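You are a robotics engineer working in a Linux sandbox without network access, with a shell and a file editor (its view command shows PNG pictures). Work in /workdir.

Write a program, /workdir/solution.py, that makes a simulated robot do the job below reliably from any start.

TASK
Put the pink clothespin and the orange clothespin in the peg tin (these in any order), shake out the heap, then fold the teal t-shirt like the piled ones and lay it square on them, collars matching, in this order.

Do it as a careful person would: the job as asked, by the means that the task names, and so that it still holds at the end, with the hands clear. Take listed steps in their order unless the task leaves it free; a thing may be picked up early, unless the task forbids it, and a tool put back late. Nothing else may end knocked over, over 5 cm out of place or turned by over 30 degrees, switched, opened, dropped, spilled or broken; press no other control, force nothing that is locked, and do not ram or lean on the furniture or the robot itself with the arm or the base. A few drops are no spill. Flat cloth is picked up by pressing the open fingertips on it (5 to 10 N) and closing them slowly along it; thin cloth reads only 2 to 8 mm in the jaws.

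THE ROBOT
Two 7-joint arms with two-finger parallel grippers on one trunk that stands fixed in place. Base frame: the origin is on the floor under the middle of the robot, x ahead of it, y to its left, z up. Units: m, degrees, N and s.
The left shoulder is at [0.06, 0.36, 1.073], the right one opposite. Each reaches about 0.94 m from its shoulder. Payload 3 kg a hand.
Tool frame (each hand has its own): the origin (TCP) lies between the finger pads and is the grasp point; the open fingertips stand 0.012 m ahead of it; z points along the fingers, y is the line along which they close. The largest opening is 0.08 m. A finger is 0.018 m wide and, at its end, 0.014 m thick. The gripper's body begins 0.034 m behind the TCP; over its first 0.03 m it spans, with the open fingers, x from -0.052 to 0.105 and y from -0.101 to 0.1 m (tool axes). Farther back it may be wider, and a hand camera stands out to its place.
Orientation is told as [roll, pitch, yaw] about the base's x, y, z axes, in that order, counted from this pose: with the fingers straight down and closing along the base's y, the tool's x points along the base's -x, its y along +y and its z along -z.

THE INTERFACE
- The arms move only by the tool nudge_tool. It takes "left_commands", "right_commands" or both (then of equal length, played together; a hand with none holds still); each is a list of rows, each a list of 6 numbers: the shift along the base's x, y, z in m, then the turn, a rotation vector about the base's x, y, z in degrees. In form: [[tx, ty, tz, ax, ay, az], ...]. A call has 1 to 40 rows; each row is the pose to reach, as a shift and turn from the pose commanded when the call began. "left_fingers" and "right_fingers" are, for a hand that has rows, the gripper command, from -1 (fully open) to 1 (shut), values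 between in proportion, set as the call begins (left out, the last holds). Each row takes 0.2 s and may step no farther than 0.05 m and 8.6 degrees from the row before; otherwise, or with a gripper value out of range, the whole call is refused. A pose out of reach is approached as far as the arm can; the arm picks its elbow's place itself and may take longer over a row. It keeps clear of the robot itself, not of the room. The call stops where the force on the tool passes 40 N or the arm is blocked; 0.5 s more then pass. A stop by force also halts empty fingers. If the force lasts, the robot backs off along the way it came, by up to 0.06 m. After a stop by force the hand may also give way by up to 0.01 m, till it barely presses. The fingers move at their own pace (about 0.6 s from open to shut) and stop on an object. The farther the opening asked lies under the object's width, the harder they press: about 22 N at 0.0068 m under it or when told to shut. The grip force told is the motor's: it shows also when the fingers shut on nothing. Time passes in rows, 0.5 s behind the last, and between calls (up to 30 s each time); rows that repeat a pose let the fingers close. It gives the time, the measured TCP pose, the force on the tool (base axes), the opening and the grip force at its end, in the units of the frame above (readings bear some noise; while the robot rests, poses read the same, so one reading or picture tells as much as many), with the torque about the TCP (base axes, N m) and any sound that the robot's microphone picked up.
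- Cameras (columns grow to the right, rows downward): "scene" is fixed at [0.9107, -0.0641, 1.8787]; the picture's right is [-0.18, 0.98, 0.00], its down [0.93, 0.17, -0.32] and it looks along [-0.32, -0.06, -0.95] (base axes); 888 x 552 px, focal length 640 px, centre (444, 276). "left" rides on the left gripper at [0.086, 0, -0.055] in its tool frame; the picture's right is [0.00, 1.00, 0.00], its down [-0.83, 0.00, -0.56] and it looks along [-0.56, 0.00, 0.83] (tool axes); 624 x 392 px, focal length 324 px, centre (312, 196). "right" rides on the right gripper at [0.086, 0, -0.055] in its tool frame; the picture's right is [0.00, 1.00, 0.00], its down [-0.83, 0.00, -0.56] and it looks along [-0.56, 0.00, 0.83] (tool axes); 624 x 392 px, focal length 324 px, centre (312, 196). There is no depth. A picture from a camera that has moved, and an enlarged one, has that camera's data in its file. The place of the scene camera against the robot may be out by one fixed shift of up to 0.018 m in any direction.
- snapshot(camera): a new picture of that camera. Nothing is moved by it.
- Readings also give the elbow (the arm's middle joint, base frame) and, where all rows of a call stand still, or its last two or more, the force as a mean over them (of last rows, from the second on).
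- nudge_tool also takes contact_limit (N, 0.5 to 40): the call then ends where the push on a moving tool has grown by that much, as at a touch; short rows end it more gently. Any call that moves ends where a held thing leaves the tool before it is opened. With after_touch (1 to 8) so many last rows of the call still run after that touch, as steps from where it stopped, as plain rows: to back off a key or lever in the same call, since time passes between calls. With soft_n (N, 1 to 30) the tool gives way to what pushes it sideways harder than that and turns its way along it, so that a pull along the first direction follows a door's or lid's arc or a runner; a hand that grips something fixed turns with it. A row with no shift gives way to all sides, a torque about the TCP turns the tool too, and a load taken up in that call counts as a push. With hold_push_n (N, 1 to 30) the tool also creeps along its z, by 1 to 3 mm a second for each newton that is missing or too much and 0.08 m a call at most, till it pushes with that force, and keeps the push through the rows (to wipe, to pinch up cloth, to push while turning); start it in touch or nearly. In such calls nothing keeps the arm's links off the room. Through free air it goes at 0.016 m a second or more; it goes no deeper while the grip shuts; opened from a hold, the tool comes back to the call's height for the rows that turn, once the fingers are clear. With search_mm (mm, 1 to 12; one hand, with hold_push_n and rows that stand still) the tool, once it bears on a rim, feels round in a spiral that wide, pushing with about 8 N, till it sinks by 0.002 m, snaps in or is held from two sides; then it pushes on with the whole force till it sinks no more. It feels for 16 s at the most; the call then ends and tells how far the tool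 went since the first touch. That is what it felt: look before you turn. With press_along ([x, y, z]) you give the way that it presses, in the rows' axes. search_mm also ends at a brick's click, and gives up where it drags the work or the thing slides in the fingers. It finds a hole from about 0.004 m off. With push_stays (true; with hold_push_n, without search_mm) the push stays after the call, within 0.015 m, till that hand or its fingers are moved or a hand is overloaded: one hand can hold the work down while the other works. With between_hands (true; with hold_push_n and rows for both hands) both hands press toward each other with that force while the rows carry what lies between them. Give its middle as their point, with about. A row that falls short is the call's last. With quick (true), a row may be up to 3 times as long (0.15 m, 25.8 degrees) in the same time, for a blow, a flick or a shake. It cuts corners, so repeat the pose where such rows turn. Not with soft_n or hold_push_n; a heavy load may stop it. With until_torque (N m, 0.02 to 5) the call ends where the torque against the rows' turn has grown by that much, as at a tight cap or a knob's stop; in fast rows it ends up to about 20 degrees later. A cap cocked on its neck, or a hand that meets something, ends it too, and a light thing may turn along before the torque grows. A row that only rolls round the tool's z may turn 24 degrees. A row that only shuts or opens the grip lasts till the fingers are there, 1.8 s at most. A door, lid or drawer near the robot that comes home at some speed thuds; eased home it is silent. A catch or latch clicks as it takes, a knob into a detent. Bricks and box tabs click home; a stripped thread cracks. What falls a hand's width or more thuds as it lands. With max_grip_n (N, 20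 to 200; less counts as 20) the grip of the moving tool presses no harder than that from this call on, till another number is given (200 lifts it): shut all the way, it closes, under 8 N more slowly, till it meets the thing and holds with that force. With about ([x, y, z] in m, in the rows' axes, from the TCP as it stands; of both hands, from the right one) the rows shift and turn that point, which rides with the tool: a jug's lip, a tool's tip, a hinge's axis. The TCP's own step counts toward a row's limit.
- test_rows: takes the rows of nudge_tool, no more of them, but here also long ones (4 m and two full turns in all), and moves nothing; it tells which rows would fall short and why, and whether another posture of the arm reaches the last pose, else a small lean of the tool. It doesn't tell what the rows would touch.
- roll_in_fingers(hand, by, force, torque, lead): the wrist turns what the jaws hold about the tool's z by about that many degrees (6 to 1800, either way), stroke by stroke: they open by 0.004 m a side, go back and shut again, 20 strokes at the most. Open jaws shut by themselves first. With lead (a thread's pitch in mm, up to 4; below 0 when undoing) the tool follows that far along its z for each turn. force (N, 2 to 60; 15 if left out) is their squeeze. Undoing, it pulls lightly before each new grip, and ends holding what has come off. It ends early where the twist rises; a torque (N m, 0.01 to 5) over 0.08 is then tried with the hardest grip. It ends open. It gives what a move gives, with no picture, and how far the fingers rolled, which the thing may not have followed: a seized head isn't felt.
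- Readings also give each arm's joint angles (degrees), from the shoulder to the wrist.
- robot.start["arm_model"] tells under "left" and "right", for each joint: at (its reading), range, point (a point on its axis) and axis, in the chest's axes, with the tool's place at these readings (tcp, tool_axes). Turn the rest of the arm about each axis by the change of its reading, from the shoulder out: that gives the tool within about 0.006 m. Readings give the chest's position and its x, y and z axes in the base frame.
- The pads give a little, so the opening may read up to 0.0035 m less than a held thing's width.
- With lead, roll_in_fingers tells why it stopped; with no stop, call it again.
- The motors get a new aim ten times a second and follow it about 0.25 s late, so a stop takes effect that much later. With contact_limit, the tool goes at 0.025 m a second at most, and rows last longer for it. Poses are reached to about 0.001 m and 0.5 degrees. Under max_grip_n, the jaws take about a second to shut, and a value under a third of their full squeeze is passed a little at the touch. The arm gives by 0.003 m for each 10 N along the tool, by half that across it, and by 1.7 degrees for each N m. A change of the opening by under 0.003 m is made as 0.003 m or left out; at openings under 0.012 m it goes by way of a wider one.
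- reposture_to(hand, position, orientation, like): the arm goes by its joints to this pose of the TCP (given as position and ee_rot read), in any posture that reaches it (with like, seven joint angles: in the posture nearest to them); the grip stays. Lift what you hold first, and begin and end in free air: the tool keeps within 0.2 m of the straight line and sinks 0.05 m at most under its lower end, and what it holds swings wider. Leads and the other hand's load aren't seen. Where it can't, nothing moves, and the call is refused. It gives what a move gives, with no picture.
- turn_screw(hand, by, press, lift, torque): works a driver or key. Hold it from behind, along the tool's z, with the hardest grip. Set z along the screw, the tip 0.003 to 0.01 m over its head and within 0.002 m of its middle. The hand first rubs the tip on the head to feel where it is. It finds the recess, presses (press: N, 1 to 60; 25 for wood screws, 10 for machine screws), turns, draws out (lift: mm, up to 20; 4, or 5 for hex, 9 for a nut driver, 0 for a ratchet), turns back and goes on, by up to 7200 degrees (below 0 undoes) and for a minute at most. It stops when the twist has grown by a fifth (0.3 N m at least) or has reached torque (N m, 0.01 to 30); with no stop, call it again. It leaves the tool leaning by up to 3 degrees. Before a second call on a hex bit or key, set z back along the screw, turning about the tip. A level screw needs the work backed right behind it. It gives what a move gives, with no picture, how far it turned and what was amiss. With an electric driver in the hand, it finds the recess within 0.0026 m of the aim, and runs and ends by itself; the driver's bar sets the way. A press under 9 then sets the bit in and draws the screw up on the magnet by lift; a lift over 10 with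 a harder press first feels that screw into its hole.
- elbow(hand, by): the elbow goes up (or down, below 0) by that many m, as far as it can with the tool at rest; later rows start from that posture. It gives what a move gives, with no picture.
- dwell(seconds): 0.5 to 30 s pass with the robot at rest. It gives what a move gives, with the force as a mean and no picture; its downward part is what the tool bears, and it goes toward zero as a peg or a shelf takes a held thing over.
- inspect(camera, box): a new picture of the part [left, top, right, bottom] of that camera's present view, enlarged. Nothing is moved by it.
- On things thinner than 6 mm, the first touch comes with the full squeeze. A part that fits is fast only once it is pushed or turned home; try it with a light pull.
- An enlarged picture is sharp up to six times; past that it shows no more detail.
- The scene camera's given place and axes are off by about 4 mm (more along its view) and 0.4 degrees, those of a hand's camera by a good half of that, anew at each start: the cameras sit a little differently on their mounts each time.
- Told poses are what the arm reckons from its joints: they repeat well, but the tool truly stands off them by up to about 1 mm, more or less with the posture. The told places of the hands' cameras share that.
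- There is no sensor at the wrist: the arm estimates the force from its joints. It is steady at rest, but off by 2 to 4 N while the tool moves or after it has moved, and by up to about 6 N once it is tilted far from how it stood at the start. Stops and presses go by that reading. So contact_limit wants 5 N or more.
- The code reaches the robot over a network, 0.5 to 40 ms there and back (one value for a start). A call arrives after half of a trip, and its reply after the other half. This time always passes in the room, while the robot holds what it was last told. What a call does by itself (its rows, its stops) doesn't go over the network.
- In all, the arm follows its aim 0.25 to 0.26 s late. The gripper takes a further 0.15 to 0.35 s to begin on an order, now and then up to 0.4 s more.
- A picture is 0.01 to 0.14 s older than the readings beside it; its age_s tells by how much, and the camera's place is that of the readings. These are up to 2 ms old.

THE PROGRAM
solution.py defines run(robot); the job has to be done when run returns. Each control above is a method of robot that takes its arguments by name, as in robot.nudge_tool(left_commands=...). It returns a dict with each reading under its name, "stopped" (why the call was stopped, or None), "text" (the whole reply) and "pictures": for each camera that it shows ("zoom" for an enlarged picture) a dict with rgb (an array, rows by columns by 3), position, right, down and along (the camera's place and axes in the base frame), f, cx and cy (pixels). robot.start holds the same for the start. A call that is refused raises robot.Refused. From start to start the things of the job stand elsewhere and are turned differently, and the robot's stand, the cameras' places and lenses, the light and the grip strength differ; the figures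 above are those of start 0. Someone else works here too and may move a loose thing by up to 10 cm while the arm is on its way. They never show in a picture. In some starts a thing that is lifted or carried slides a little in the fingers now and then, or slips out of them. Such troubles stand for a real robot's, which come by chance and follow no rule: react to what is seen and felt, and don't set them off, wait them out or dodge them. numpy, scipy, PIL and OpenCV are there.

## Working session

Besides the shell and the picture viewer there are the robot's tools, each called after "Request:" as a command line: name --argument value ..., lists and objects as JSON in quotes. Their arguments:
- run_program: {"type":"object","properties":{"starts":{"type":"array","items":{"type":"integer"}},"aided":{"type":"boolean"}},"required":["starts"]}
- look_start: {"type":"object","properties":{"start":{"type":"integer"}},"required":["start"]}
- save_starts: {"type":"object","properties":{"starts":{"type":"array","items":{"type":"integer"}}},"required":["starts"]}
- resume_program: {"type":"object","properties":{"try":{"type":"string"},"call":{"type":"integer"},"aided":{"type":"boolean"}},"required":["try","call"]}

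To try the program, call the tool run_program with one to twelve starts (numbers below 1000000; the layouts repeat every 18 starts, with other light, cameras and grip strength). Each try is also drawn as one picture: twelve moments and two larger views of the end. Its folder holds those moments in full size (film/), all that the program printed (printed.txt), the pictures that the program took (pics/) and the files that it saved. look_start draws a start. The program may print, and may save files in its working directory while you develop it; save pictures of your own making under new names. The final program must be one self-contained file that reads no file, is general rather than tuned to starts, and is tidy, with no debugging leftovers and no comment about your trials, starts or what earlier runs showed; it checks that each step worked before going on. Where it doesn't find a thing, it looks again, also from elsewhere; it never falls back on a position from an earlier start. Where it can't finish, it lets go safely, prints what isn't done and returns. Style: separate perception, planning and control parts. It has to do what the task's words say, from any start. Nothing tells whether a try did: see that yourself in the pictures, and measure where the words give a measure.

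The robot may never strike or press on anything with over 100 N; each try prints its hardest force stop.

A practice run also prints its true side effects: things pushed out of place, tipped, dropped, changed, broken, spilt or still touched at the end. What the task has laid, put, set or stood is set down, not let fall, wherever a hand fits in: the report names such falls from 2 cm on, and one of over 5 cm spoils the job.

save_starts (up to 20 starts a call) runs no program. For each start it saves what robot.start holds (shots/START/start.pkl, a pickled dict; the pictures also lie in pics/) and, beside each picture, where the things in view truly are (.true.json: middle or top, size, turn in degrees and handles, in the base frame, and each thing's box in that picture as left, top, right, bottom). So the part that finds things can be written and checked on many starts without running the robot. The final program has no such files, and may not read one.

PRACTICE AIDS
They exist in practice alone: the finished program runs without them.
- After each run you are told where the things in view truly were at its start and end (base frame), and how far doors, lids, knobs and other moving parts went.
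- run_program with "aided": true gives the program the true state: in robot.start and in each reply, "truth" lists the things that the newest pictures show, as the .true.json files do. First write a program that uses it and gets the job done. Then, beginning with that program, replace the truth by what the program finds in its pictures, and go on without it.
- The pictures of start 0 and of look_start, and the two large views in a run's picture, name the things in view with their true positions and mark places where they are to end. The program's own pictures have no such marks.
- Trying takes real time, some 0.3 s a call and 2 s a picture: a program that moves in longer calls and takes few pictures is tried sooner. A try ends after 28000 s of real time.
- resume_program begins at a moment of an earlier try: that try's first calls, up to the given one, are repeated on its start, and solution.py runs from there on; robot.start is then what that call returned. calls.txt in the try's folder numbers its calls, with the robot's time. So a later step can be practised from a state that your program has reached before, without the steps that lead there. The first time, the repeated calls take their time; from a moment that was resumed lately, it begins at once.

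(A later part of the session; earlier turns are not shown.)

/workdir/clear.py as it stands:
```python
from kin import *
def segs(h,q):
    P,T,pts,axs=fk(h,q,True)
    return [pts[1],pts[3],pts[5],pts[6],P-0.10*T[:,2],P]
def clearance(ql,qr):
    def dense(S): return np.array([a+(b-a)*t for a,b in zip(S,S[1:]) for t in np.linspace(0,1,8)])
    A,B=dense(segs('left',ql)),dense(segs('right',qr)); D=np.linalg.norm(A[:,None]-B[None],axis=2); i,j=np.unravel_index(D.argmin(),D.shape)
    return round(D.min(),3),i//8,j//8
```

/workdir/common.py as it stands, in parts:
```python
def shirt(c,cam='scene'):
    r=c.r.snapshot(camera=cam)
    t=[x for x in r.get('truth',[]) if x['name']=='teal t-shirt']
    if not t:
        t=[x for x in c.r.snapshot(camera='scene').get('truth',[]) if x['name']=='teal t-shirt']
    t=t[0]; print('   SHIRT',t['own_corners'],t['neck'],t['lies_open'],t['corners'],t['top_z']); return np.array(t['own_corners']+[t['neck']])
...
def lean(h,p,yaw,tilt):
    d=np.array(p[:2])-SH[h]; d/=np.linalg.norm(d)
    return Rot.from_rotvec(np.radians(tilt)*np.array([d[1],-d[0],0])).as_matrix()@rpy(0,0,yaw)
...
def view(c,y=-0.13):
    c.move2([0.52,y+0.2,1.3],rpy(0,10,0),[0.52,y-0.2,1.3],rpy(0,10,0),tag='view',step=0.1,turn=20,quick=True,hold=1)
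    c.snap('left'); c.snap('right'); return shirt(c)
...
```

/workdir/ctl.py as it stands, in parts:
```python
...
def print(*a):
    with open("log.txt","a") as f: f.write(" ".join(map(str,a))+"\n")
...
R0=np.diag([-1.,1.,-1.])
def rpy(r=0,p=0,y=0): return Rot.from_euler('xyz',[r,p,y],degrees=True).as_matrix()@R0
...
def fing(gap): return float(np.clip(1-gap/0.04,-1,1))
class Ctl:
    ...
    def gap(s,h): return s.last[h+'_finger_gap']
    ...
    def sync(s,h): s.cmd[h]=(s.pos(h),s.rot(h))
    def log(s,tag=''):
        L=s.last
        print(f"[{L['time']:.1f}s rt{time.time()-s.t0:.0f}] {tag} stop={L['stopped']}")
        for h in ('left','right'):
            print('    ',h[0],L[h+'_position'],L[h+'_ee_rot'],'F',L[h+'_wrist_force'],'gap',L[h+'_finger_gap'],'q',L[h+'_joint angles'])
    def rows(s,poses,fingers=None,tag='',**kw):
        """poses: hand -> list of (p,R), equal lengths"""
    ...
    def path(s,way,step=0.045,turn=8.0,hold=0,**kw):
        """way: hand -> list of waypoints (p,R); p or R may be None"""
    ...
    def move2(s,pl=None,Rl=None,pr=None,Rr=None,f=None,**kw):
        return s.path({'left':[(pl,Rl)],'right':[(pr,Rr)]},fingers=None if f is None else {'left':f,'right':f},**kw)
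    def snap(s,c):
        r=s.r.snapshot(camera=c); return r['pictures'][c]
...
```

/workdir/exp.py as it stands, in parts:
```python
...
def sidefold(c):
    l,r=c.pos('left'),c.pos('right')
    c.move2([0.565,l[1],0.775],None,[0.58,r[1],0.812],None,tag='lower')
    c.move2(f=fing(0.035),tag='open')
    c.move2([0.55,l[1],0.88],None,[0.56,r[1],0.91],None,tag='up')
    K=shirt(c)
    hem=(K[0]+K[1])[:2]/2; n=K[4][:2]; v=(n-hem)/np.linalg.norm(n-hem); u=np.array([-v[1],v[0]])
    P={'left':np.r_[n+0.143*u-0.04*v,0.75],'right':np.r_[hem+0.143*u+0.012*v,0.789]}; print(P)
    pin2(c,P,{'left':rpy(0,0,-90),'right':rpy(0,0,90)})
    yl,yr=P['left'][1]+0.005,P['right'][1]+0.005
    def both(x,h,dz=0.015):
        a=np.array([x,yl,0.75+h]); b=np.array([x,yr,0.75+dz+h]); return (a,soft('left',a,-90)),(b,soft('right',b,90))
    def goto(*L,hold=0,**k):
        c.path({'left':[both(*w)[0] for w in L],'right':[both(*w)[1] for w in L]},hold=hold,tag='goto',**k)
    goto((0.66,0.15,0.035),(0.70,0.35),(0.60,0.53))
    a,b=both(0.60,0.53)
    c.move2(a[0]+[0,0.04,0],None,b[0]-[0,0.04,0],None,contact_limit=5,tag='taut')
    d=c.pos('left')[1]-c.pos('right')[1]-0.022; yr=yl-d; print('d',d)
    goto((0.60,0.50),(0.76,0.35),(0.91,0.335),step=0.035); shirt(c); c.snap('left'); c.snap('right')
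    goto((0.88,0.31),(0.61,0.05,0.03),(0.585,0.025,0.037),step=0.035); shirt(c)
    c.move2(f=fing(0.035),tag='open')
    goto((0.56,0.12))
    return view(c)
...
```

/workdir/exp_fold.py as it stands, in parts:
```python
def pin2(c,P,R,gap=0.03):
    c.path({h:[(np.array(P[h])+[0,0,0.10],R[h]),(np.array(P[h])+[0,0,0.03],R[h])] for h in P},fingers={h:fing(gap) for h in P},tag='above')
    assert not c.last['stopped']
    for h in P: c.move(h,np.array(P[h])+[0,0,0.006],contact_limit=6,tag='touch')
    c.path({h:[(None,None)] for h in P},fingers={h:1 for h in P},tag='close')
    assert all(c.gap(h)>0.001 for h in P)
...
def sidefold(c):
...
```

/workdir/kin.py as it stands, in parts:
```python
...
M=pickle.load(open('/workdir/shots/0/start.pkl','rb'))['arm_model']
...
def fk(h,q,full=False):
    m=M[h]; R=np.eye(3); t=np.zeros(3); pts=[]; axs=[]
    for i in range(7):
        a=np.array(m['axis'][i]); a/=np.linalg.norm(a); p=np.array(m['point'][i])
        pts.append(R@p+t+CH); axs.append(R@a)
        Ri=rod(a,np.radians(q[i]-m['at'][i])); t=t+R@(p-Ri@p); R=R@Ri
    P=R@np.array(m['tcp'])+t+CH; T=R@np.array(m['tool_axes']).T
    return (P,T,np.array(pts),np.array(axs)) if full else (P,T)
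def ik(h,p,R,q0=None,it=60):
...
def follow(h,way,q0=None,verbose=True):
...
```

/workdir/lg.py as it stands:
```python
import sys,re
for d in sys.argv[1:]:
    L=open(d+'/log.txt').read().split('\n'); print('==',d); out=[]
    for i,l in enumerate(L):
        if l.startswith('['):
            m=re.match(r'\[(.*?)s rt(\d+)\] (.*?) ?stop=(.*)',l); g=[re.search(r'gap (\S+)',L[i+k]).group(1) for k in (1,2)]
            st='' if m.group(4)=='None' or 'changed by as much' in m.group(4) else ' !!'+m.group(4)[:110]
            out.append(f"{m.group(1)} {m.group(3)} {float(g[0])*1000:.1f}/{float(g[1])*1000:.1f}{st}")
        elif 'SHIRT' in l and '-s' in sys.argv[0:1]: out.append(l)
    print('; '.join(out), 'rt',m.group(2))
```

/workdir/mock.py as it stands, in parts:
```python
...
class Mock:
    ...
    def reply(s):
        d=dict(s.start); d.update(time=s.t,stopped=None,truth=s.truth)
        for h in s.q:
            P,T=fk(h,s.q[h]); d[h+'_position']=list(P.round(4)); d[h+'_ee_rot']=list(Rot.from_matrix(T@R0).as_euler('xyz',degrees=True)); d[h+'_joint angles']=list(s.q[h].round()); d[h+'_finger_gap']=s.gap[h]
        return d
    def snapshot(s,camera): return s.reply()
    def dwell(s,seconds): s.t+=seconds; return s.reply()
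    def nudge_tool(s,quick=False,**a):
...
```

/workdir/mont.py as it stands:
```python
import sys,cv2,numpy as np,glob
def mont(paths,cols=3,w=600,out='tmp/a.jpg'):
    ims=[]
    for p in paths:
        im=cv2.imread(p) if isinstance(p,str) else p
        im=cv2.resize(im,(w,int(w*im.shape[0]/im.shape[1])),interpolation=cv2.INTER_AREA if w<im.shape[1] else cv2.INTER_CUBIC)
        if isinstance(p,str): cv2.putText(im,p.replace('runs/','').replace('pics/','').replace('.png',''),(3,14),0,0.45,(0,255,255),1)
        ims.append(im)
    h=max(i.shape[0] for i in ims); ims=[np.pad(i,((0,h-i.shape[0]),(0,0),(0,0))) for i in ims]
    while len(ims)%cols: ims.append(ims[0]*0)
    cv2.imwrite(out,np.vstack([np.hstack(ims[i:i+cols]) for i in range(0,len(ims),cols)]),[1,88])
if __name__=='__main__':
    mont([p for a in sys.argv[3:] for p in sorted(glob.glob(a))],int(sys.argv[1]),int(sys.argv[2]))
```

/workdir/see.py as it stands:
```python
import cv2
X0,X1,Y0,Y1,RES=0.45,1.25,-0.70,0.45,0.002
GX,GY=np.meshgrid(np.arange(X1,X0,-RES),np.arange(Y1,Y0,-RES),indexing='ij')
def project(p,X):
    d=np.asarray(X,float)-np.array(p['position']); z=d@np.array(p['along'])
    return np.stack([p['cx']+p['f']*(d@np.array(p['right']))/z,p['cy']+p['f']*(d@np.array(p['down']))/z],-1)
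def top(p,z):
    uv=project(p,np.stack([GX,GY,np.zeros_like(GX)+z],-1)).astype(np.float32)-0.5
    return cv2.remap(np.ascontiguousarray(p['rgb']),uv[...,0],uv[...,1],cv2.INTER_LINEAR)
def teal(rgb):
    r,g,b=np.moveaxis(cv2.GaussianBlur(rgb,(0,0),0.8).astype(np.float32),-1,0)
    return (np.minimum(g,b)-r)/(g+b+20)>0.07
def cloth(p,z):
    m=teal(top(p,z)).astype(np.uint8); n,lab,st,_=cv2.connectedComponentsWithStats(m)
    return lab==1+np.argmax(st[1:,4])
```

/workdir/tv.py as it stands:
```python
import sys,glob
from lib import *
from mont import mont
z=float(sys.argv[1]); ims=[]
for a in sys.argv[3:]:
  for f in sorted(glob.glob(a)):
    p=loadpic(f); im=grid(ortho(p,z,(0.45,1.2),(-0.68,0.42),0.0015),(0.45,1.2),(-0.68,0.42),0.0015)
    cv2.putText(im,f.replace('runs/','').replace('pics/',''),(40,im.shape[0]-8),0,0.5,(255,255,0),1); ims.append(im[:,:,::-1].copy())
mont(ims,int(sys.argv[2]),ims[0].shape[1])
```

```bash
cd /workdir; python3 - <<'EOF'
import json,numpy as np
D=json.load(open('runs/011_start7/t.json'))
for n in (1,3):
  for o in sorted([o for o in D if o['n']==n],key=lambda o:o['dt']):
    dq=np.abs(np.array(o['q1'])-o['q0'])/n
    print(n,'%.2f d%.2f a%2.0f'%(o['dt'],o['d'],o['a']),dq.round().astype(int).tolist(),o['stop'] or '')
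EOF
```

```text
1 0.70 d0.10 a 0 [1, 3, 3, 14, 3, 8, 9] 
1 0.70 d0.00 a24 [1, 10, 4, 12, 12, 18, 2] 
1 0.70 d0.00 a12 [6, 3, 5, 8, 8, 14, 10] 
1 0.70 d0.14 a 0 [3, 13, 3, 2, 3, 15, 7] 
1 0.70 d0.14 a 0 [4, 23, 9, 20, 0, 7, 10] 
1 0.70 d0.14 a12 [6, 22, 2, 19, 3, 4, 7] 
1 0.70 d0.10 a 0 [1, 6, 2, 6, 2, 10, 8] 
1 0.70 d0.00 a24 [4, 9, 12, 8, 16, 14, 8] 
1 0.70 d0.10 a24 [6, 3, 2, 5, 3, 3, 24] 
1 0.80 d0.14 a 0 [1, 21, 6, 14, 8, 3, 20] 
1 0.80 d0.14 a12 [26, 14, 26, 22, 19, 6, 19] 
1 0.80 d0.14 a12 [8, 10, 6, 25, 2, 9, 2] 
1 0.80 d0.00 a24 [1, 17, 4, 24, 3, 32, 2] 
1 0.80 d0.14 a12 [4, 10, 3, 6, 8, 19, 3] 
1 0.80 d0.10 a12 [6, 1, 4, 16, 6, 17, 5] 
1 0.80 d0.00 a24 [1, 10, 1, 20, 2, 32, 13] 
1 0.80 d0.10 a12 [1, 17, 5, 1, 6, 9, 5] 
1 0.80 d0.00 a24 [1, 8, 7, 15, 13, 31, 2] 
1 0.80 d0.10 a24 [5, 0, 5, 6, 3, 11, 27] 
1 0.80 d0.10 a 0 [2, 17, 6, 16, 1, 2, 6] 
1 0.90 d0.15 a12 [4, 27, 1, 32, 12, 6, 3] 
1 0.90 d0.14 a12 [7, 25, 1, 27, 17, 0, 15] 
1 0.90 d0.10 a 0 [4, 5, 3, 0, 0, 7, 6] 
1 0.90 d0.10 a 0 [0, 15, 1, 29, 3, 15, 1] 
1 0.90 d0.00 a12 [2, 1, 1, 3, 2, 16, 10] 
1 0.90 d0.00 a24 [0, 12, 1, 25, 12, 25, 8] 
1 0.90 d0.10 a 0 [1, 4, 6, 8, 1, 11, 7] 
1 0.90 d0.10 a 0 [0, 19, 3, 8, 12, 2, 8] 
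1 1.00 d0.10 a24 [3, 23, 12, 20, 17, 20, 28] 
1 1.10 d0.14 a12 [4, 16, 1, 36, 0, 31, 8] 
1 1.10 d0.14 a 0 [0, 8, 3, 31, 7, 22, 10] 
1 1.20 d0.14 a24 [9, 28, 2, 35, 35, 1, 26] 
1 1.40 d0.10 a 0 [3, 6, 8, 5, 1, 4, 10] 
1 1.50 d0.10 a 0 [3, 13, 4, 14, 5, 0, 10] 
1 1.50 d0.10 a12 [3, 6, 1, 17, 3, 1, 10] 
1 1.50 d0.14 a 0 [5, 3, 2, 14, 3, 18, 2] 
1 1.50 d0.10 a12 [1, 13, 0, 4, 10, 16, 5] 
1 1.50 d0.00 a12 [3, 2, 6, 2, 10, 5, 13] 
1 1.60 d0.14 a24 [4, 18, 16, 34, 16, 29, 12] 
1 1.60 d0.15 a24 [4, 24, 2, 24, 6, 0, 14] 
1 1.60 d0.15 a 0 [3, 22, 5, 24, 3, 2, 7] 
1 1.80 d0.14 a12 [12, 23, 3, 31, 17, 10, 23] 
1 2.10 d0.14 a24 [21, 28, 8, 39, 21, 7, 20] 
3 1.10 d0.10 a12 [5, 10, 2, 9, 5, 9, 16] 
3 1.20 d0.00 a12 [3, 0, 3, 2, 11, 2, 0] 
3 1.20 d0.14 a12 [6, 10, 5, 4, 0, 3, 3] 
3 1.20 d0.00 a12 [13, 6, 12, 0, 13, 0, 12] 
3 1.20 d0.10 a 0 [1, 6, 1, 4, 2, 10, 3] 
3 1.20 d0.10 a 0 [1, 3, 6, 12, 2, 5, 11] 
3 1.20 d0.00 a12 [2, 7, 2, 8, 0, 12, 4] 
3 1.30 d0.00 a12 [4, 5, 5, 3, 1, 5, 9] 
3 1.30 d0.14 a 0 [5, 19, 8, 12, 3, 5, 11] 
3 1.30 d0.10 a 0 [2, 13, 3, 23, 5, 11, 0] 
3 1.60 d0.10 a 0 [5, 16, 2, 23, 1, 10, 3] 
3 1.60 d0.14 a 0 [3, 24, 4, 22, 1, 3, 5] 
3 1.80 d0.00 a12 [6, 1, 8, 3, 8, 4, 9] 
3 1.90 d0.10 a 0 [3, 1, 9, 3, 0, 10, 7] 
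3 1.90 d0.00 a12 [1, 0, 2, 4, 13, 13, 3] 
3 1.90 d0.00 a12 [3, 2, 1, 2, 4, 2, 9] 
3 1.90 d0.10 a 0 [3, 3, 10, 5, 3, 7, 9] 
3 1.90 d0.10 a 0 [2, 12, 2, 3, 2, 9, 1] 
3 1.90 d0.10 a12 [4, 6, 5, 11, 12, 12, 4] 
3 1.90 d0.00 a12 [2, 2, 3, 4, 17, 5, 11] 
3 1.90 d0.00 a12 [1, 7, 2, 10, 1, 13, 6] 
3 1.90 d0.10 a 0 [2, 4, 12, 4, 1, 2, 14] 
3 1.90 d0.00 a12 [5, 4, 8, 5, 6, 8, 9] 
3 2.00 d0.00 a24 [8, 2, 2, 6, 22, 2, 7] 
3 2.00 d0.00 a24 [11, 6, 16, 11, 22, 13, 24] 
3 2.30 d0.14 a 0 [2, 27, 3, 26, 4, 4, 4] 
3 2.80 d0.15 a 0 [1, 26, 2, 41, 11, 16, 1] 
```

```bash
cd /workdir; cat >> kin.py <<'EOF'
def ik3(h,p,R,q3=0,yaw=None):
    """posture with joint 3 held"""
    sh=np.array([0.06,0.36 if h=='left' else -0.36]); az=-np.degrees(np.arctan2(*(np.array(p[:2])-sh)[::-1]))
    best=None
    for q7 in (-150,-60,30,100):
        def f(x):
            P,T=fk(h,np.insert(x,2,q3)); return np.r_[P-p,0.3*Rot.from_matrix(R@T.T).as_rotvec()]
        lo,hi=np.delete(np.array(M[h]['range']),2,0).T
        r=least_squares(f,np.clip([az,20,100,0,50,q7],lo+1,hi-1),bounds=(lo,hi))
        k=r.cost*1e6+abs(r.x[3])/100
        if best is None or k<best[0]: best=(k,np.insert(r.x,2,q3))
    return best[1]
EOF
cat > t.py <<'EOF'
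from clear import *
exec(open('common.py').read())
np.set_printoptions(linewidth=200,suppress=True)
d=0.25
def pair(l,phi,tl,tr):
    l=np.array(l,float); r=l+d*np.array([np.sin(np.radians(phi)),-np.cos(np.radians(phi)),0])
    return (l,lean('left',l,phi-90,tl)),(r,lean('right',r,phi+90,tr))
sw=lambda x,z,a,b:pair([x,-0.2-(x-0.8)*0.2,z],-11,a,b)
for name,W in dict(
  plain=[sw(0.39,1.2,10,0),sw(0.525,1.2,25,10),sw(0.66,1.2,45,25),sw(0.795,1.2,68,45),sw(0.797,1.22,70,45),sw(0.797,1.09,62,40),sw(0.77,0.96,50,30)],
  pump=[sw(0.79,1.2,65,40),sw(0.70,1.2,50,30),sw(0.61,1.2,35,20),sw(0.525,1.2,25,10),sw(0.66,1.2,45,25),sw(0.795,1.2,68,45),sw(0.797,1.24,70,45),sw(0.797,1.10,62,40),sw(0.77,0.96,50,30)]).items():
  Q=[ik3(h,*W[0][i]) for i,h in enumerate(('left','right'))]; print(name,Q[0].round(),Q[1].round())
  for w in W[1:]:
    N=[follow(h,[w[i]],Q[i],False) for i,h in enumerate(('left','right'))]
    print(w[0][0].round(2),(N[0]-Q[0]).round(),N[0].round(),(N[1]-Q[1]).round(),clearance(*N)[0],round(np.linalg.norm(fk('left',N[0])[0]-w[0][0]),3)); Q=N
EOF
python3 t.py
```

```text
plain [ 55.  -3.   0. 106.   0.  67. -46.] [ -1. -51.   0. 143.   0.  88. -80.]
[ 0.52 -0.15  1.2 ] [ -4.  11.  -4.  -9.   1. -18.  -8.] [ 51.   8.  -4.  97.   1.  49. -54.] [ -1.  19.  -2.  -9.  -1. -20.  -2.] 0.25 0.0
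[ 0.66 -0.17  1.2 ] [ -5.  16.  -1. -12.   3. -23.  -8.] [ 46.  24.  -5.  85.   4.  26. -62.] [ -0.  17.  -2.  -9.  -0. -23.  -2.] 0.25 0.0
[ 0.8 -0.2  1.2] [ -7.  31.   2. -39.   1. -15.  -5.] [ 39.  55.  -3.  46.   5.  11. -67.] [ -0.  19.  -1. -11.   2. -27.  -3.] 0.25 0.0
[ 0.8  -0.2   1.22] [-0.  2. -0. -5. -0.  1.  0.] [ 39.  56.  -3.  41.   5.  12. -66.] [ 0. -0. -0. -2. -0.  3.  0.] 0.25 0.0
[ 0.8  -0.2   1.09] [ 0.  2.  1. 11.  0. -5. -1.] [ 39.  59.  -2.  52.   5.   7. -67.] [ -0.   8.   1.   7.   2. -10.  -2.] 0.25 0.0
[ 0.77 -0.19  0.96] [1. 2. 0. 9. 0. 1. 0.] [ 40.  60.  -2.  61.   6.   8. -67.] [-1.  8.  1.  5.  1. -3. -1.] 0.25 0.0
pump [ 37.  53.   0.  48.   0.  14. -64.] [ -7.   4.   0. 110.   0.  26. -86.]
[ 0.7  -0.18  1.2 ] [  3. -22.  -0.  29.   0.   8.   3.] [ 40.  30.  -0.  77.   0.  22. -61.] [  0. -13.   0.  11.   0.  13.   1.] 0.25 0.0
[ 0.61 -0.16  1.2 ] [  3. -13.   1.  11.  -0.  16.   4.] [ 43.  18.   0.  88.  -0.  39. -57.] [  0. -12.   0.   8.   0.  14.   1.] 0.25 0.0
[ 0.52 -0.15  1.2 ] [  3. -10.   1.   9.  -0.  11.   4.] [ 46.   8.   2.  97.  -0.  49. -53.] [  0. -10.   1.   5.   0.  15.   1.] 0.25 0.0
[ 0.66 -0.17  1.2 ] [ -4.  16.  -2. -12.   0. -23.  -6.] [ 42.  24.   0.  85.  -0.  26. -59.] [ -1.  17.  -1.  -9.  -1. -23.  -1.] 0.25 0.0
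[ 0.8 -0.2  1.2] [ -4.  31.   0. -39.  -0. -15.  -4.] [ 37.  55.   0.  46.  -0.  11. -64.] [ -1.  19.  -1. -11.  -0. -27.  -1.] 0.25 0.0
[ 0.8  -0.2   1.24] [ -0.   4.   0. -11.   0.   6.  -0.] [ 37.  58.   0.  35.  -0.  17. -64.] [-0. -1. -0. -5.  0.  6. -0.] 0.25 0.0
[ 0.8 -0.2  1.1] [-0. -0. -0. 17. -0. -8.  0.] [ 37.  58.   0.  52.  -0.   8. -64.] [ -0.   8.   0.   9.   0. -11.  -0.] 0.25 0.0
[ 0.77 -0.19  0.96] [ 1.  2. -0. 10.  0. -0.  1.] [ 38.  60.  -0.  61.   0.   8. -63.] [ 0.  9.  0.  5. -0. -4.  0.] 0.25 0.0
```

```bash
cd /workdir; cat > t.py <<'EOF'
from clear import *
exec(open('common.py').read())
np.set_printoptions(linewidth=200,suppress=True)
def tl(yaw,t): return rpy(0,0,yaw)@Rot.from_euler('y',t,degrees=True).as_matrix()
for a in (0,-20,20):
  for b in (0,-20,20,40):
    ql=ik3('left',[0.595,-0.19,0.766],tl(0,-15),a); qr=ik3('right',[0.85,-0.19,0.766],tl(180,15),b)
    print(a,b,clearance(ql,qr)[0],ql.round(),qr.round(),segs('left',ql)[1].round(2),segs('right',qr)[1].round(2))
EOF
python3 t.py
python3 - <<'EOF'
s=open('/workdir/mock.py').read()
s=s.replace("    def dwell(","""    def reposture_to(s,hand,position,orientation,like=None):
        R=rpy(*orientation); q,e,a=ik(hand,position,R,like if like is not None else s.q[hand],200)
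        if e>0.002: print('reposture fails',hand,position)
        s.q[hand]=q; s.cmd[hand]=(np.array(position,float),R); s.t+=2; return s.reply()
    def dwell(""")
open('/workdir/mock.py','w').write(s)
s=open('/workdir/ctl.py').read()
s=s.replace("    def snap(","""    def jump(s,h,p,R,like):
        s.last=s.r.reposture_to(hand=h,position=list(map(float,p)),orientation=list(map(float,Rot.from_matrix(R@R0).as_euler('xyz',degrees=True))),like=list(map(float,like)))
        s.sync(h); s.log('jump')
    def snap(""")
open('/workdir/ctl.py','w').write(s)
EOF
```

```text
0 0 0.144 [ 47.  59.   0.  75. -18.  37.  61.] [  12.   66.    0.   63.   -5.   36. -163.] [0.27 0.13 1.16] [ 0.37 -0.29  1.13]
0 -20 0.128 [ 47.  59.   0.  75. -18.  37.  61.] [  25.   68.  -20.   63.   22.   38. -176.] [0.27 0.13 1.16] [ 0.36 -0.25  1.12]
0 20 0.158 [ 47.  59.   0.  75. -18.  37.  61.] [  -0.   69.   20.   62.  -32.   39. -152.] [0.27 0.13 1.16] [ 0.38 -0.33  1.12]
0 40 0.166 [ 47.  59.   0.  75. -18.  37.  61.] [ -11.   75.   40.   60.  -56.   47. -144.] [0.27 0.13 1.16] [ 0.39 -0.37  1.09]
-20 0 0.146 [ 62.  61. -20.  75.   9.  36.  47.] [  12.   66.    0.   63.   -5.   36. -163.] [0.23 0.09 1.16] [ 0.37 -0.29  1.13]
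-20 -20 0.13 [ 62.  61. -20.  75.   9.  36.  47.] [  25.   68.  -20.   63.   22.   38. -176.] [0.23 0.09 1.16] [ 0.36 -0.25  1.12]
-20 20 0.159 [ 62.  61. -20.  75.   9.  36.  47.] [  -0.   69.   20.   62.  -32.   39. -152.] [0.23 0.09 1.16] [ 0.38 -0.33  1.12]
-20 40 0.166 [ 62.  61. -20.  75.   9.  36.  47.] [ -11.   75.   40.   60.  -56.   47. -144.] [0.23 0.09 1.16] [ 0.39 -0.37  1.09]
20 0 0.142 [ 33.  62.  20.  73. -43.  43.  72.] [  12.   66.    0.   63.   -5.   36. -163.] [0.31 0.17 1.15] [ 0.37 -0.29  1.13]
20 -20 0.124 [ 33.  62.  20.  73. -43.  43.  72.] [  25.   68.  -20.   63.   22.   38. -176.] [0.31 0.17 1.15] [ 0.36 -0.25  1.12]
20 20 0.157 [ 33.  62.  20.  73. -43.  43.  72.] [  -0.   69.   20.   62.  -32.   39. -152.] [0.31 0.17 1.15] [ 0.38 -0.33  1.12]
20 40 0.166 [ 33.  62.  20.  73. -43.  43.  72.] [ -11.   75.   40.   60.  -56.   47. -144.] [0.31 0.17 1.15] [ 0.39 -0.37  1.09]
```

```bash
cd /workdir; cp exp_fold.py exp.py; python3 - <<'EOF'
s=open('/workdir/exp.py').read()
a=s.index("def pair(")
s=s[:a]+'''def pair(l,phi,d,a,b):
    l=np.array(l,float); r=l+d*np.array([np.sin(np.radians(phi)),-np.cos(np.radians(phi)),0])
    return (l,lean('left',l,phi-90,a)),(r,lean('right',r,phi+90,b))
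def run(robot):
    c=Ctl(robot)
    K=sidefold(c)
    yc=K[4][1]+0.015-0.375
    xs=GX[cloth(c.snap('left'),0.76)&(abs(GY-yc)<0.01)] if hasattr(robot,'inspect') else np.array([0.58,0.86])
    xn,xf=xs.min(),min(xs.max(),0.88); print('cross',yc,xn,xf)
    P={'left':[xn+0.018,yc,0.75],'right':[xf-0.018,yc,0.75]}; R={'left':tl(-15,-18),'right':tl(175,15)}
    c.jump('right',[xf-0.018,yc,0.88],R['right'],[-3,55,25,65,-35,45,-150])
    c.jump('left',[xn-0.01,yc+0.1,0.88],R['left'],[45,40,0,95,-15,35,45])
    pin2(c,P,R,0.035); shirt(c)
    d=P['right'][0]-P['left'][0]
    def play(L,tag,path=True,**k):
        w=[pair(l,phi,d,a,b) for l,phi,a,b in L]; W={'left':[a[0] for a in w],'right':[a[1] for a in w]}
        (c.path(W,tag=tag,**k) if path else c.rows(W,tag=tag,**k)); shirt(c)
    l=P['left']
    play([([l[0],yc+0.01,0.95],85,20,20),([l[0],yc+0.05,1.19],70,25,25)],'lift')
    play([([0.52,-0.12,1.20],30,20,15),([0.39,-0.12,1.20],-11,10,0)],'rotate',hold=3)
    sw=lambda x,z,a,b:([x,-0.2-(x-0.8)*0.2,z],-11,a,b)
    play([sw(0.53,1.2,25,10),sw(0.67,1.2,45,25),sw(0.78,1.2,65,40),sw(0.797,1.215,70,45),sw(0.797,1.08,62,40),sw(0.77,0.95,50,30)],'swing',False,quick=True)
    play([([0.66,-0.24,0.87],-3,38,20),([0.585,-0.262,0.815],2,22,10)],'drag',step=0.035)
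    c.move2(f=fing(0.035),tag='open')
    play([([0.55,-0.262,0.9],2,25,10)],'up')
    view(c,-0.25)
'''
s=s.replace("(np.array(P[h])+[0,0,0.10],R[h]),(np.array(P[h])+[0,0,0.03],R[h])","(np.array(P[h])+[0,0,0.10],R[h]),(np.array(P[h])+[0,0,0.035],R[h])")
open('/workdir/exp.py','w').write(s)
EOF
cat ctl.py common.py see.py exp.py > solution.py;  python3 mock.py 7 '[[56.7, 32.1, -23.7, 129.4, 59.0, 10.4, -109.5],[-18.6, 19.2, 4.3, 143.6, -12.2, 2.4, -92.9]]'; grep -A2 -E 'rotate|swing|drag|lift' tmp/log.txt | sed 's/np.float64//g' | cut -c1-260 | grep -v SHIRT | sed 's/\[(.*gap//'
```

```text
call 14 left short 0.000 dq 38 [0.52 0.07 1.3 ] [ 92.  29. -89.  72.  32. 115.  13.]
call 21 left short 0.000 dq 27 [ 0.77  -0.194  0.95 ] [ 33.  62.   7.  60. -18.   8. -51.]
time 41.70000000000001
[30.7s rt0] lift stop=None
     l  0.003 q [(31.0), (14.0), (12.0), (91.0), (-4.0), (50.0), (23.0)]
     r  0.003 q [(-10.0), (33.0), (33.0), (68.0), (-22.0), (60.0), (-138.0)]
--
[34.4s rt0] rotate stop=None
     l  0.003 q [(33.0), (-3.0), (22.0), (105.0), (1.0), (67.0), (-46.0)]
     r  0.003 q [(-30.0), (-54.0), (19.0), (142.0), (15.0), (91.0), (-98.0)]
--
[36.1s rt0] swing stop=None
     l  0.003 q [(33.0), (62.0), (7.0), (60.0), (-18.0), (8.0), (-51.0)]
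     r  0.003 q [(-31.0), (23.0), (23.0), (120.0), (-33.0), (10.0), (-61.0)]
--
[38.2s rt0] drag stop=None
     l  0.003 q [(45.0), (59.0), (7.0), (73.0), (-10.0), (27.0), (-33.0)]
     r  0.003 q [(-44.0), (28.0), (24.0), (131.0), (-36.0), (17.0), (-81.0)]
```

Request:
resume_program --try "runs/008_start7" --call 36 --aided true

```text
start 7: the program crashed; ended at 124 s after 29 calls; force stops 0; side effects: line tee is still touched; picture: runs/012_start7/film.png
truly, at the start (base frame, m): pink clothespin middle [0.642, -0.59, 0.758], turned -80.0 degrees; peg tin inside top [0.639, 0.294, 0.754], turned -74.0 degrees; orange clothespin middle [0.75, -0.579, 0.758], turned -81.0 degrees; teal t-shirt middle [0.724, 0.005, 0.791], its own corners (two of the hem, then the upper outer ends) [[0.629, -0.008, 0.759], [0.732, 0.027, 0.751], [0.638, -0.102, 0.758], [0.649, 0.069, 0.751]], the middle of its top edge [0.83, -0.029, 0.754], 12% lying open; folded beige t-shirt middle [0.762, -0.393, 0.779], turned -88.0 degrees; folded grey t-shirt middle [0.769, -0.4, 0.759], turned -91.0 degrees
truly, at the end (base frame, m): pink clothespin middle [0.642, -0.59, 0.758], turned -80.0 degrees; peg tin inside top [0.639, 0.294, 0.754], turned -74.0 degrees; orange clothespin middle [0.75, -0.579, 0.758], turned -81.0 degrees; teal t-shirt middle [0.739, -0.119, 0.768], its own corners (two of the hem, then the upper outer ends) [[0.67, -0.481, 0.791], [0.736, -0.419, 0.791], [0.715, 0.027, 0.751], [0.766, 0.03, 0.765]], the middle of its top edge [0.728, 0.185, 0.752], 57% lying open; folded beige t-shirt middle [0.762, -0.393, 0.779], turned -88.0 degrees; folded grey t-shirt middle [0.769, -0.4, 0.759], turned -91.0 degrees
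Traceback (most recent call last):
  File "solution.py", line 174, in run
    pin2(c,P,R,0.035); shirt(c)
    ~~~~^^^^^^^^^^^^^
  File "solution.py", line 137, in pin2
    assert all(c.gap(h)>0.001 for h in P)
           ~~~^^^^^^^^^^^^^^^^^^^^^^^^^^^
AssertionError
```

```bash
cd /workdir; python3 lg.py runs/012_start7; grep -E 'SHIRT|^d |cross' runs/012_start7/log.txt | cut -c1-150; tail -19 runs/012_start7/log.txt | cut -c1-180; tail -14 runs/012_start7/calls.txt; ls runs/012_start7/pics; python3 tv.py 0.76 2 'runs/012_start7/pics/07*left.png' 'runs/012_start7/pics/07*right.png'; cp tmp/a.jpg tmp/b.jpg; python3 mont.py 3 600 'runs/012_start7/pics/06*.png' runs/012_start7/film/*1[12].*
```

```text
== runs/012_start7
71.2 lower 3.0/2.7; 72.3 open 35.0/34.8; 74.2 up 35.0/34.8; 76.3 above 30.0/29.7; 78.1 touch 30.0/29.7; 79.9 touch 30.0/29.5; 85.4 close 3.2/3.0; 88.8 goto 3.0/2.7; 91.0 taut 3.0/2.7; 94.4 goto 3.0/2.7; 98.0 goto 3.0/2.7; 99.2 open 35.0/34.8; 101.1 goto 35.0/34.8; 103.2 view 35.0/34.8; 107.6 jump 35.0/34.8; 111.2 jump 35.0/34.8; 113.1 above 35.0/34.8; 117.4 touch 35.0/34.8; 122.0 touch 35.0/34.8; 123.8 close 0.0/2.2 rt 561
   SHIRT [[0.558, -0.491, 0.752], [0.989, -0.445, 0.764], [0.996, 0.069, 0.751], [0.662, 0.03, 0.751]] [0.739, 0.177, 0.752] 0.84 [[1.03, 0.077, 0.758
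d 0.6347999999999999
   SHIRT [[0.894, -0.49, 1.008], [0.734, -0.423, 0.791], [0.727, 0.034, 0.751], [0.864, 0.04, 0.896]] [0.927, 0.178, 0.935] 0.35 [[0.727, 0.034, 0.751
   SHIRT [[0.67, -0.492, 0.792], [0.734, -0.423, 0.791], [0.716, 0.028, 0.751], [0.763, 0.035, 0.763]] [0.727, 0.188, 0.752] 0.57 [[0.833, 0.183, 0.76
   SHIRT [[0.669, -0.486, 0.791], [0.734, -0.423, 0.791], [0.716, 0.028, 0.751], [0.764, 0.034, 0.764]] [0.728, 0.188, 0.752] 0.58 [[0.834, 0.184, 0.7
cross -0.172 0.5759999999999994 0.88
cross -0.172 0.5759999999999994 0.88
[107.6s rt430] jump stop=None
     l [0.5206, 0.0715, 1.3007] [0.2, 9.7, -0.2] F [-0.5, -0.7, 0.7] gap 0.035 q [92.4, 24.6, -84.6, 72.7, 27.6, 112.8, 15.2]
     r [0.8627, -0.1721, 0.881] [-0.2, 15.2, 175.1] F [-0.5, 0.2, -0.3] gap 0.0348 q [-0.6, 60.9, 25.0, 59.7, -33.2, 50.8, -146.9]
[111.2s rt434] jump stop=None
     l [0.5664, -0.0722, 0.8801] [0.2, -18.3, -15.1] F [0.3, 0.6, 0.0] gap 0.035 q [30.5, 29.7, 10.2, 112.2, -30.8, 24.7, 50.1]
     r [0.8627, -0.1724, 0.88] [-0.2, 15.0, 175.1] F [-0.2, 0.0, -0.5] gap 0.0348 q [-0.5, 61.2, 25.0, 59.2, -33.1, 51.2, -147.1]
[113.1s rt438] above stop=None
     l [0.5926, -0.1686, 0.8513] [-0.3, -17.8, -14.8] F [-1.0, -0.6, -0.8] gap 0.035 q [36.8, 45.5, 10.3, 89.0, -28.9, 33.2, 50.8]
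     r [0.8619, -0.1718, 0.8488] [0.3, 14.8, 175.2] F [-0.5, -0.1, -0.7] gap 0.0348 q [0.3, 63.9, 23.9, 58.4, -33.9, 49.4, -146.5]
[117.4s rt472] touch stop=stopped in row 3 (left hand): the force on the tool changed by as much as was asked; the commanded pose now lies on the row's line, as far along as the to
     l [0.5937, -0.1719, 0.7677] [-0.2, -17.8, -14.9] F [0.3, -0.5, 0.4] gap 0.035 q [39.2, 55.5, 7.2, 84.0, -30.6, 28.0, 53.1]
     r [0.8618, -0.1719, 0.8489] [0.3, 14.8, 175.2] F [-0.6, 0.0, -0.6] gap 0.0348 q [0.2, 63.9, 23.9, 58.4, -33.9, 49.4, -146.5]
[122.0s rt539] touch stop=stopped in row 3 (right hand): the force on the tool changed by as much as was asked; the commanded pose now lies on the row's line, as far along as the t
     l [0.5936, -0.1717, 0.7677] [-0.3, -17.8, -14.9] F [-1.3, -1.1, 0.0] gap 0.035 q [39.2, 55.5, 7.1, 84.1, -30.6, 27.9, 53.1]
     r [0.8623, -0.1714, 0.768] [0.3, 14.8, 175.2] F [0.1, -1.4, 0.8] gap 0.0348 q [0.0, 75.1, 27.1, 51.0, -40.8, 47.1, -144.9]
[123.8s rt561] close stop=None
     l [0.5935, -0.1718, 0.7674] [-0.3, -17.8, -14.9] F [-1.6, -0.1, 0.5] gap 0.0 q [39.2, 55.5, 7.1, 84.1, -30.6, 27.9, 53.2]
     r [0.8624, -0.1727, 0.7677] [0.4, 14.8, 175.2] F [0.1, -1.4, 1.7] gap 0.0022 q [-0.2, 75.0, 27.0, 51.3, -40.9, 47.0, -144.8]
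52 98.1 s snapshot
53 99.2 s nudge_tool
54 101.1 s nudge_tool
55 103.2 s nudge_tool
56 103.2 s snapshot
57 103.2 s snapshot
58 103.3 s snapshot
59 103.3 s snapshot
60 107.6 s reposture_to
61 111.2 s reposture_to
62 113.1 s nudge_tool
63 117.4 s nudge_tool
64 122.0 s nudge_tool
65 123.8 s nudge_tool
049_scene.json
049_scene.png
053_scene.json
053_scene.png
064_scene.json
064_scene.png
065_left.json
065_left.png
066_right.json
066_right.png
068_scene.json
068_scene.png
072_left.json
072_left.png
073_right.json
073_right.png
075_scene.json
075_scene.png
076_left.json
076_left.png
```

View /workdir/tmp/b.jpg

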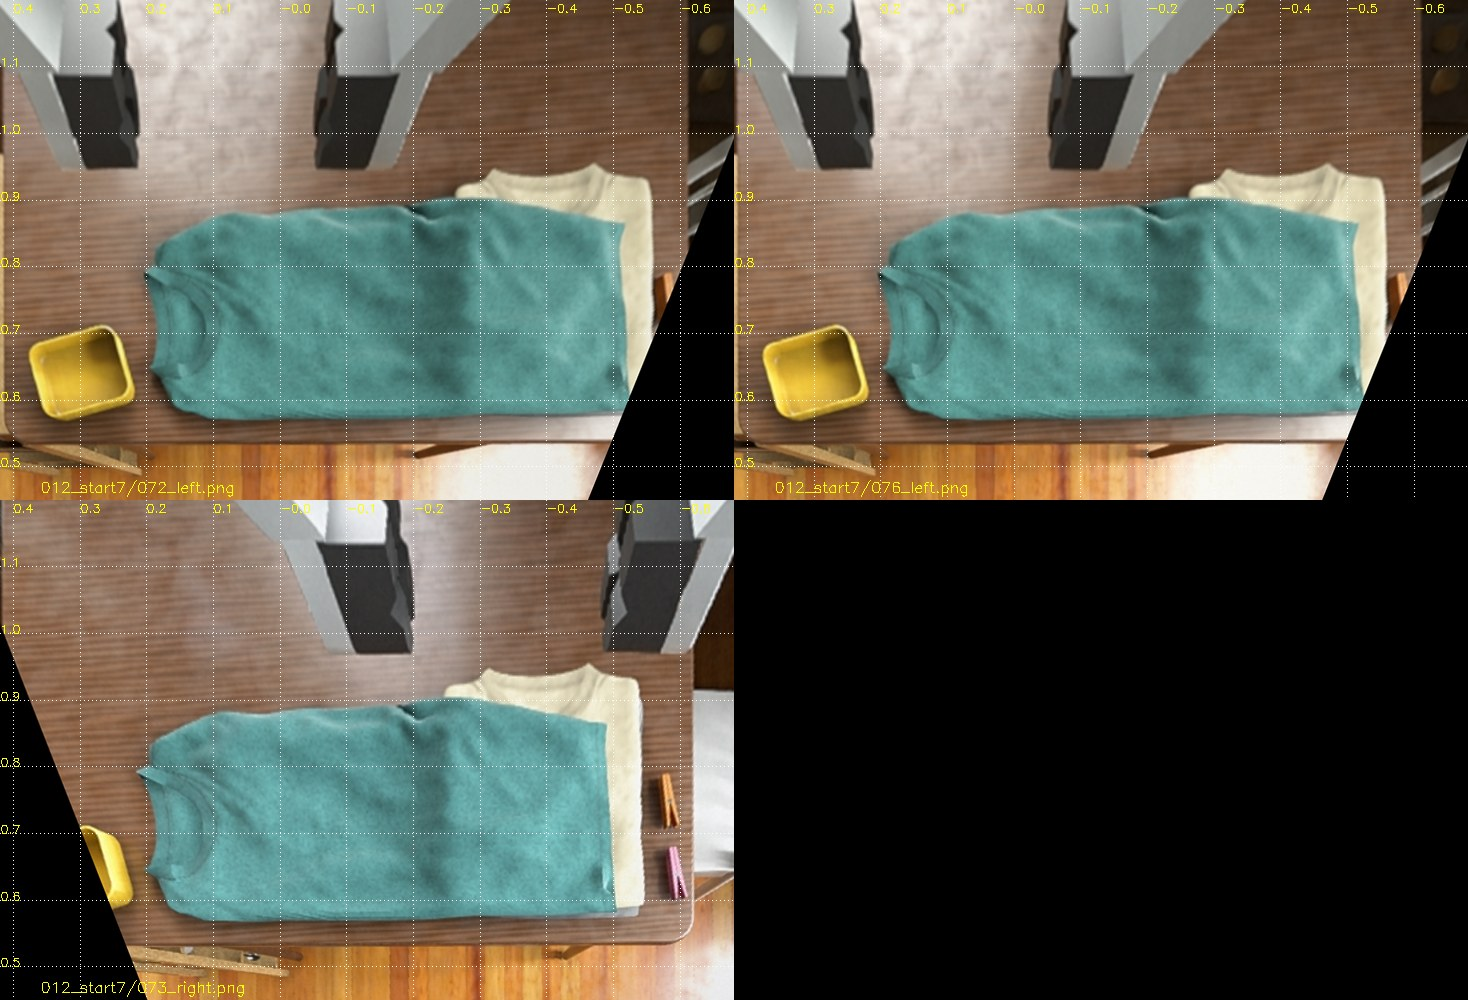

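View /workdir/tmp/a.jpg

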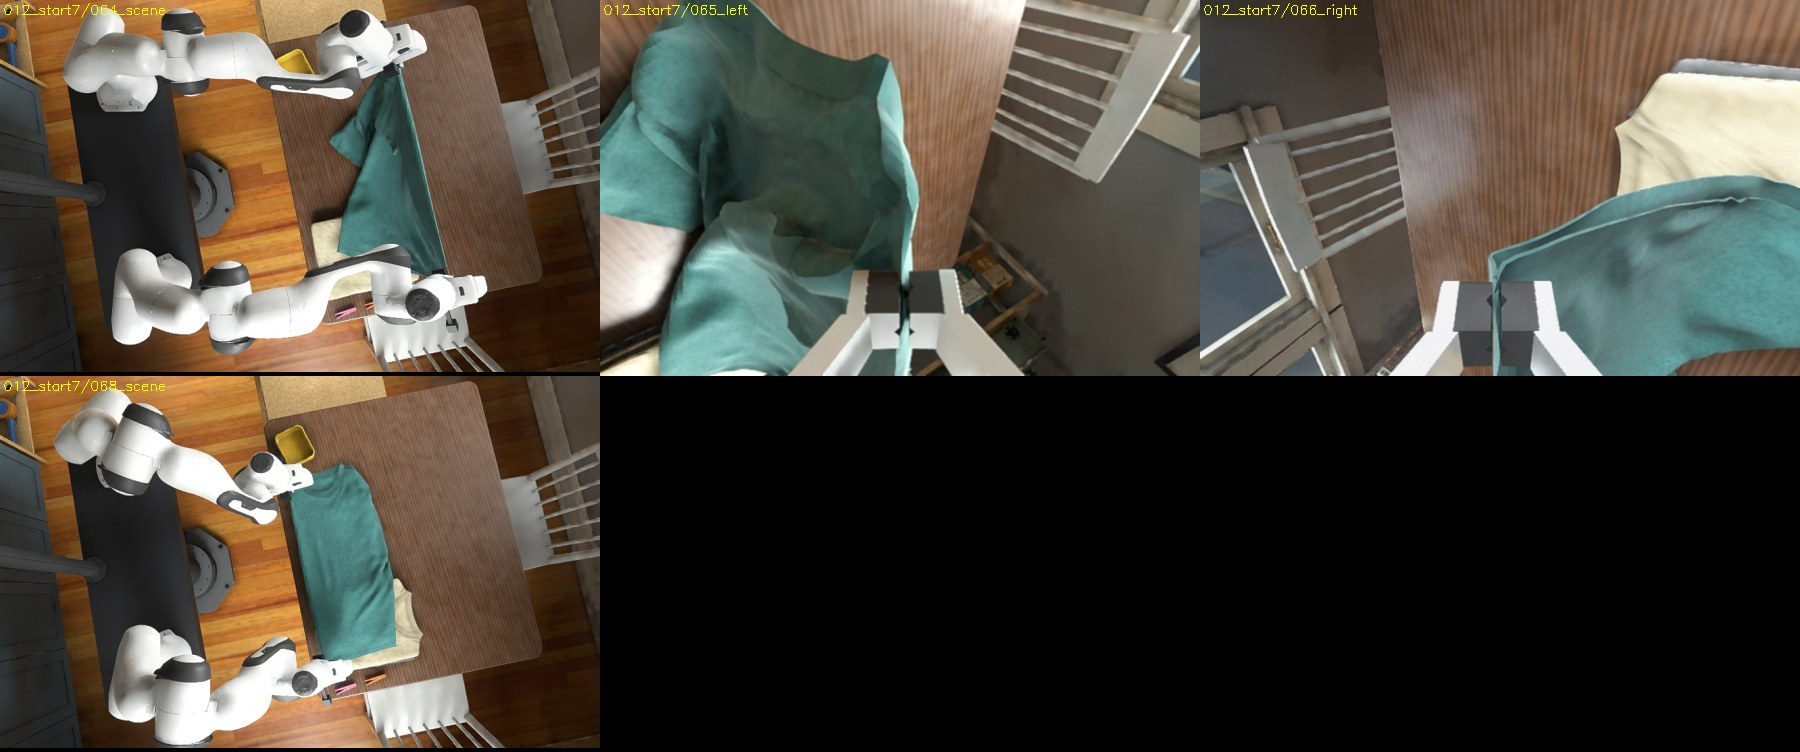

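```bash
cd /workdir; python3 - <<'EOF'
s=open('/workdir/exp.py').read()
a=s.index("def tl(")
s='''def pin2(c,P,R,gap=0.03,seq=False):
    W={h:[(np.array(P[h])+[0,0,0.10],R[h]),(np.array(P[h])+[0,0,0.032],R[h])] for h in P}
    if seq:
        for h in P: c.path({h:W[h]},fingers={h:fing(gap)},tag='above')
    else: c.path(W,fingers={h:fing(gap) for h in P},tag='above')
    assert not c.last['stopped']
    todo=list(P)
    for k in range(3):
        c.rows({h:[c.cmd[h]]*7 for h in todo},hold_push_n=8,tag='press'); print(c.last['text'][:400])
        c.rows({h:[c.cmd[h]] for h in todo},fingers={h:1 for h in todo},hold_push_n=8,tag='close')
        todo=[h for h in todo if c.gap(h)<0.001]
        if not todo: return
        gap+=0.015
        c.path({h:[(np.array(P[h])+[0.006*(k+1)*(1 if h=='left' else -1),0,0.032],R[h])] for h in todo},fingers={h:fing(gap) for h in todo},hold=2,tag='again')
    assert 0
'''+s[a:]
s=s.replace("def both(x,h,dz=0.015)","def both(x,h,dz=0.008)").replace("(0.76,0.35),(0.91,0.335)","(0.76,0.34),(0.89,0.32)").replace("(0.88,0.31),(0.61,0.05,0.03)","(0.865,0.30),(0.61,0.05,0.03)").replace("; c.snap('left'); c.snap('right')\n    goto","\n    goto")
s=s.replace("pin2(c,P,R,0.035)","pin2(c,P,R,0.035,True)")
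open('/workdir/exp.py','w').write(s)
EOF
cat ctl.py common.py see.py exp.py > solution.py;  python3 mock.py 7 '[[56.7, 32.1, -23.7, 129.4, 59.0, 10.4, -109.5],[-18.6, 19.2, 4.3, 143.6, -12.2, 2.4, -92.9]]'
```

```text
call 13 left short 0.000 dq 38 [0.52 0.07 1.3 ] [ 92.  28. -89.  72.  32. 115.  13.]
call 20 left short 0.000 dq 27 [ 0.77  -0.194  0.95 ] [ 33.  62.   7.  60. -18.   8. -52.]
time 43.000000000000014
```

Request:
resume_program --try "runs/008_start7" --call 36 --aided true

```text
start 7: the program ran to its end; ended at 140 s after 45 calls; force stops 0; side effects: none; picture: runs/013_start7/film.png
truly, at the start (base frame, m): pink clothespin middle [0.642, -0.59, 0.758], turned -80.0 degrees; peg tin inside top [0.639, 0.294, 0.754], turned -74.0 degrees; orange clothespin middle [0.75, -0.579, 0.758], turned -81.0 degrees; teal t-shirt middle [0.724, 0.005, 0.791], its own corners (two of the hem, then the upper outer ends) [[0.629, -0.008, 0.759], [0.732, 0.027, 0.751], [0.638, -0.102, 0.758], [0.649, 0.069, 0.751]], the middle of its top edge [0.83, -0.029, 0.754], 12% lying open; folded beige t-shirt middle [0.762, -0.393, 0.779], turned -88.0 degrees; folded grey t-shirt middle [0.769, -0.4, 0.759], turned -91.0 degrees
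truly, at the end (base frame, m): pink clothespin middle [0.642, -0.59, 0.758], turned -80.0 degrees; peg tin inside top [0.639, 0.294, 0.754], turned -74.0 degrees; orange clothespin middle [0.75, -0.579, 0.758], turned -81.0 degrees; teal t-shirt middle [0.761, -0.34, 0.802], its own corners (two of the hem, then the upper outer ends) [[0.823, -0.165, 0.759], [0.759, -0.438, 0.791], [0.804, -0.434, 0.794], [0.797, -0.133, 0.751]], the middle of its top edge [0.917, -0.352, 0.798], 34% lying open
```

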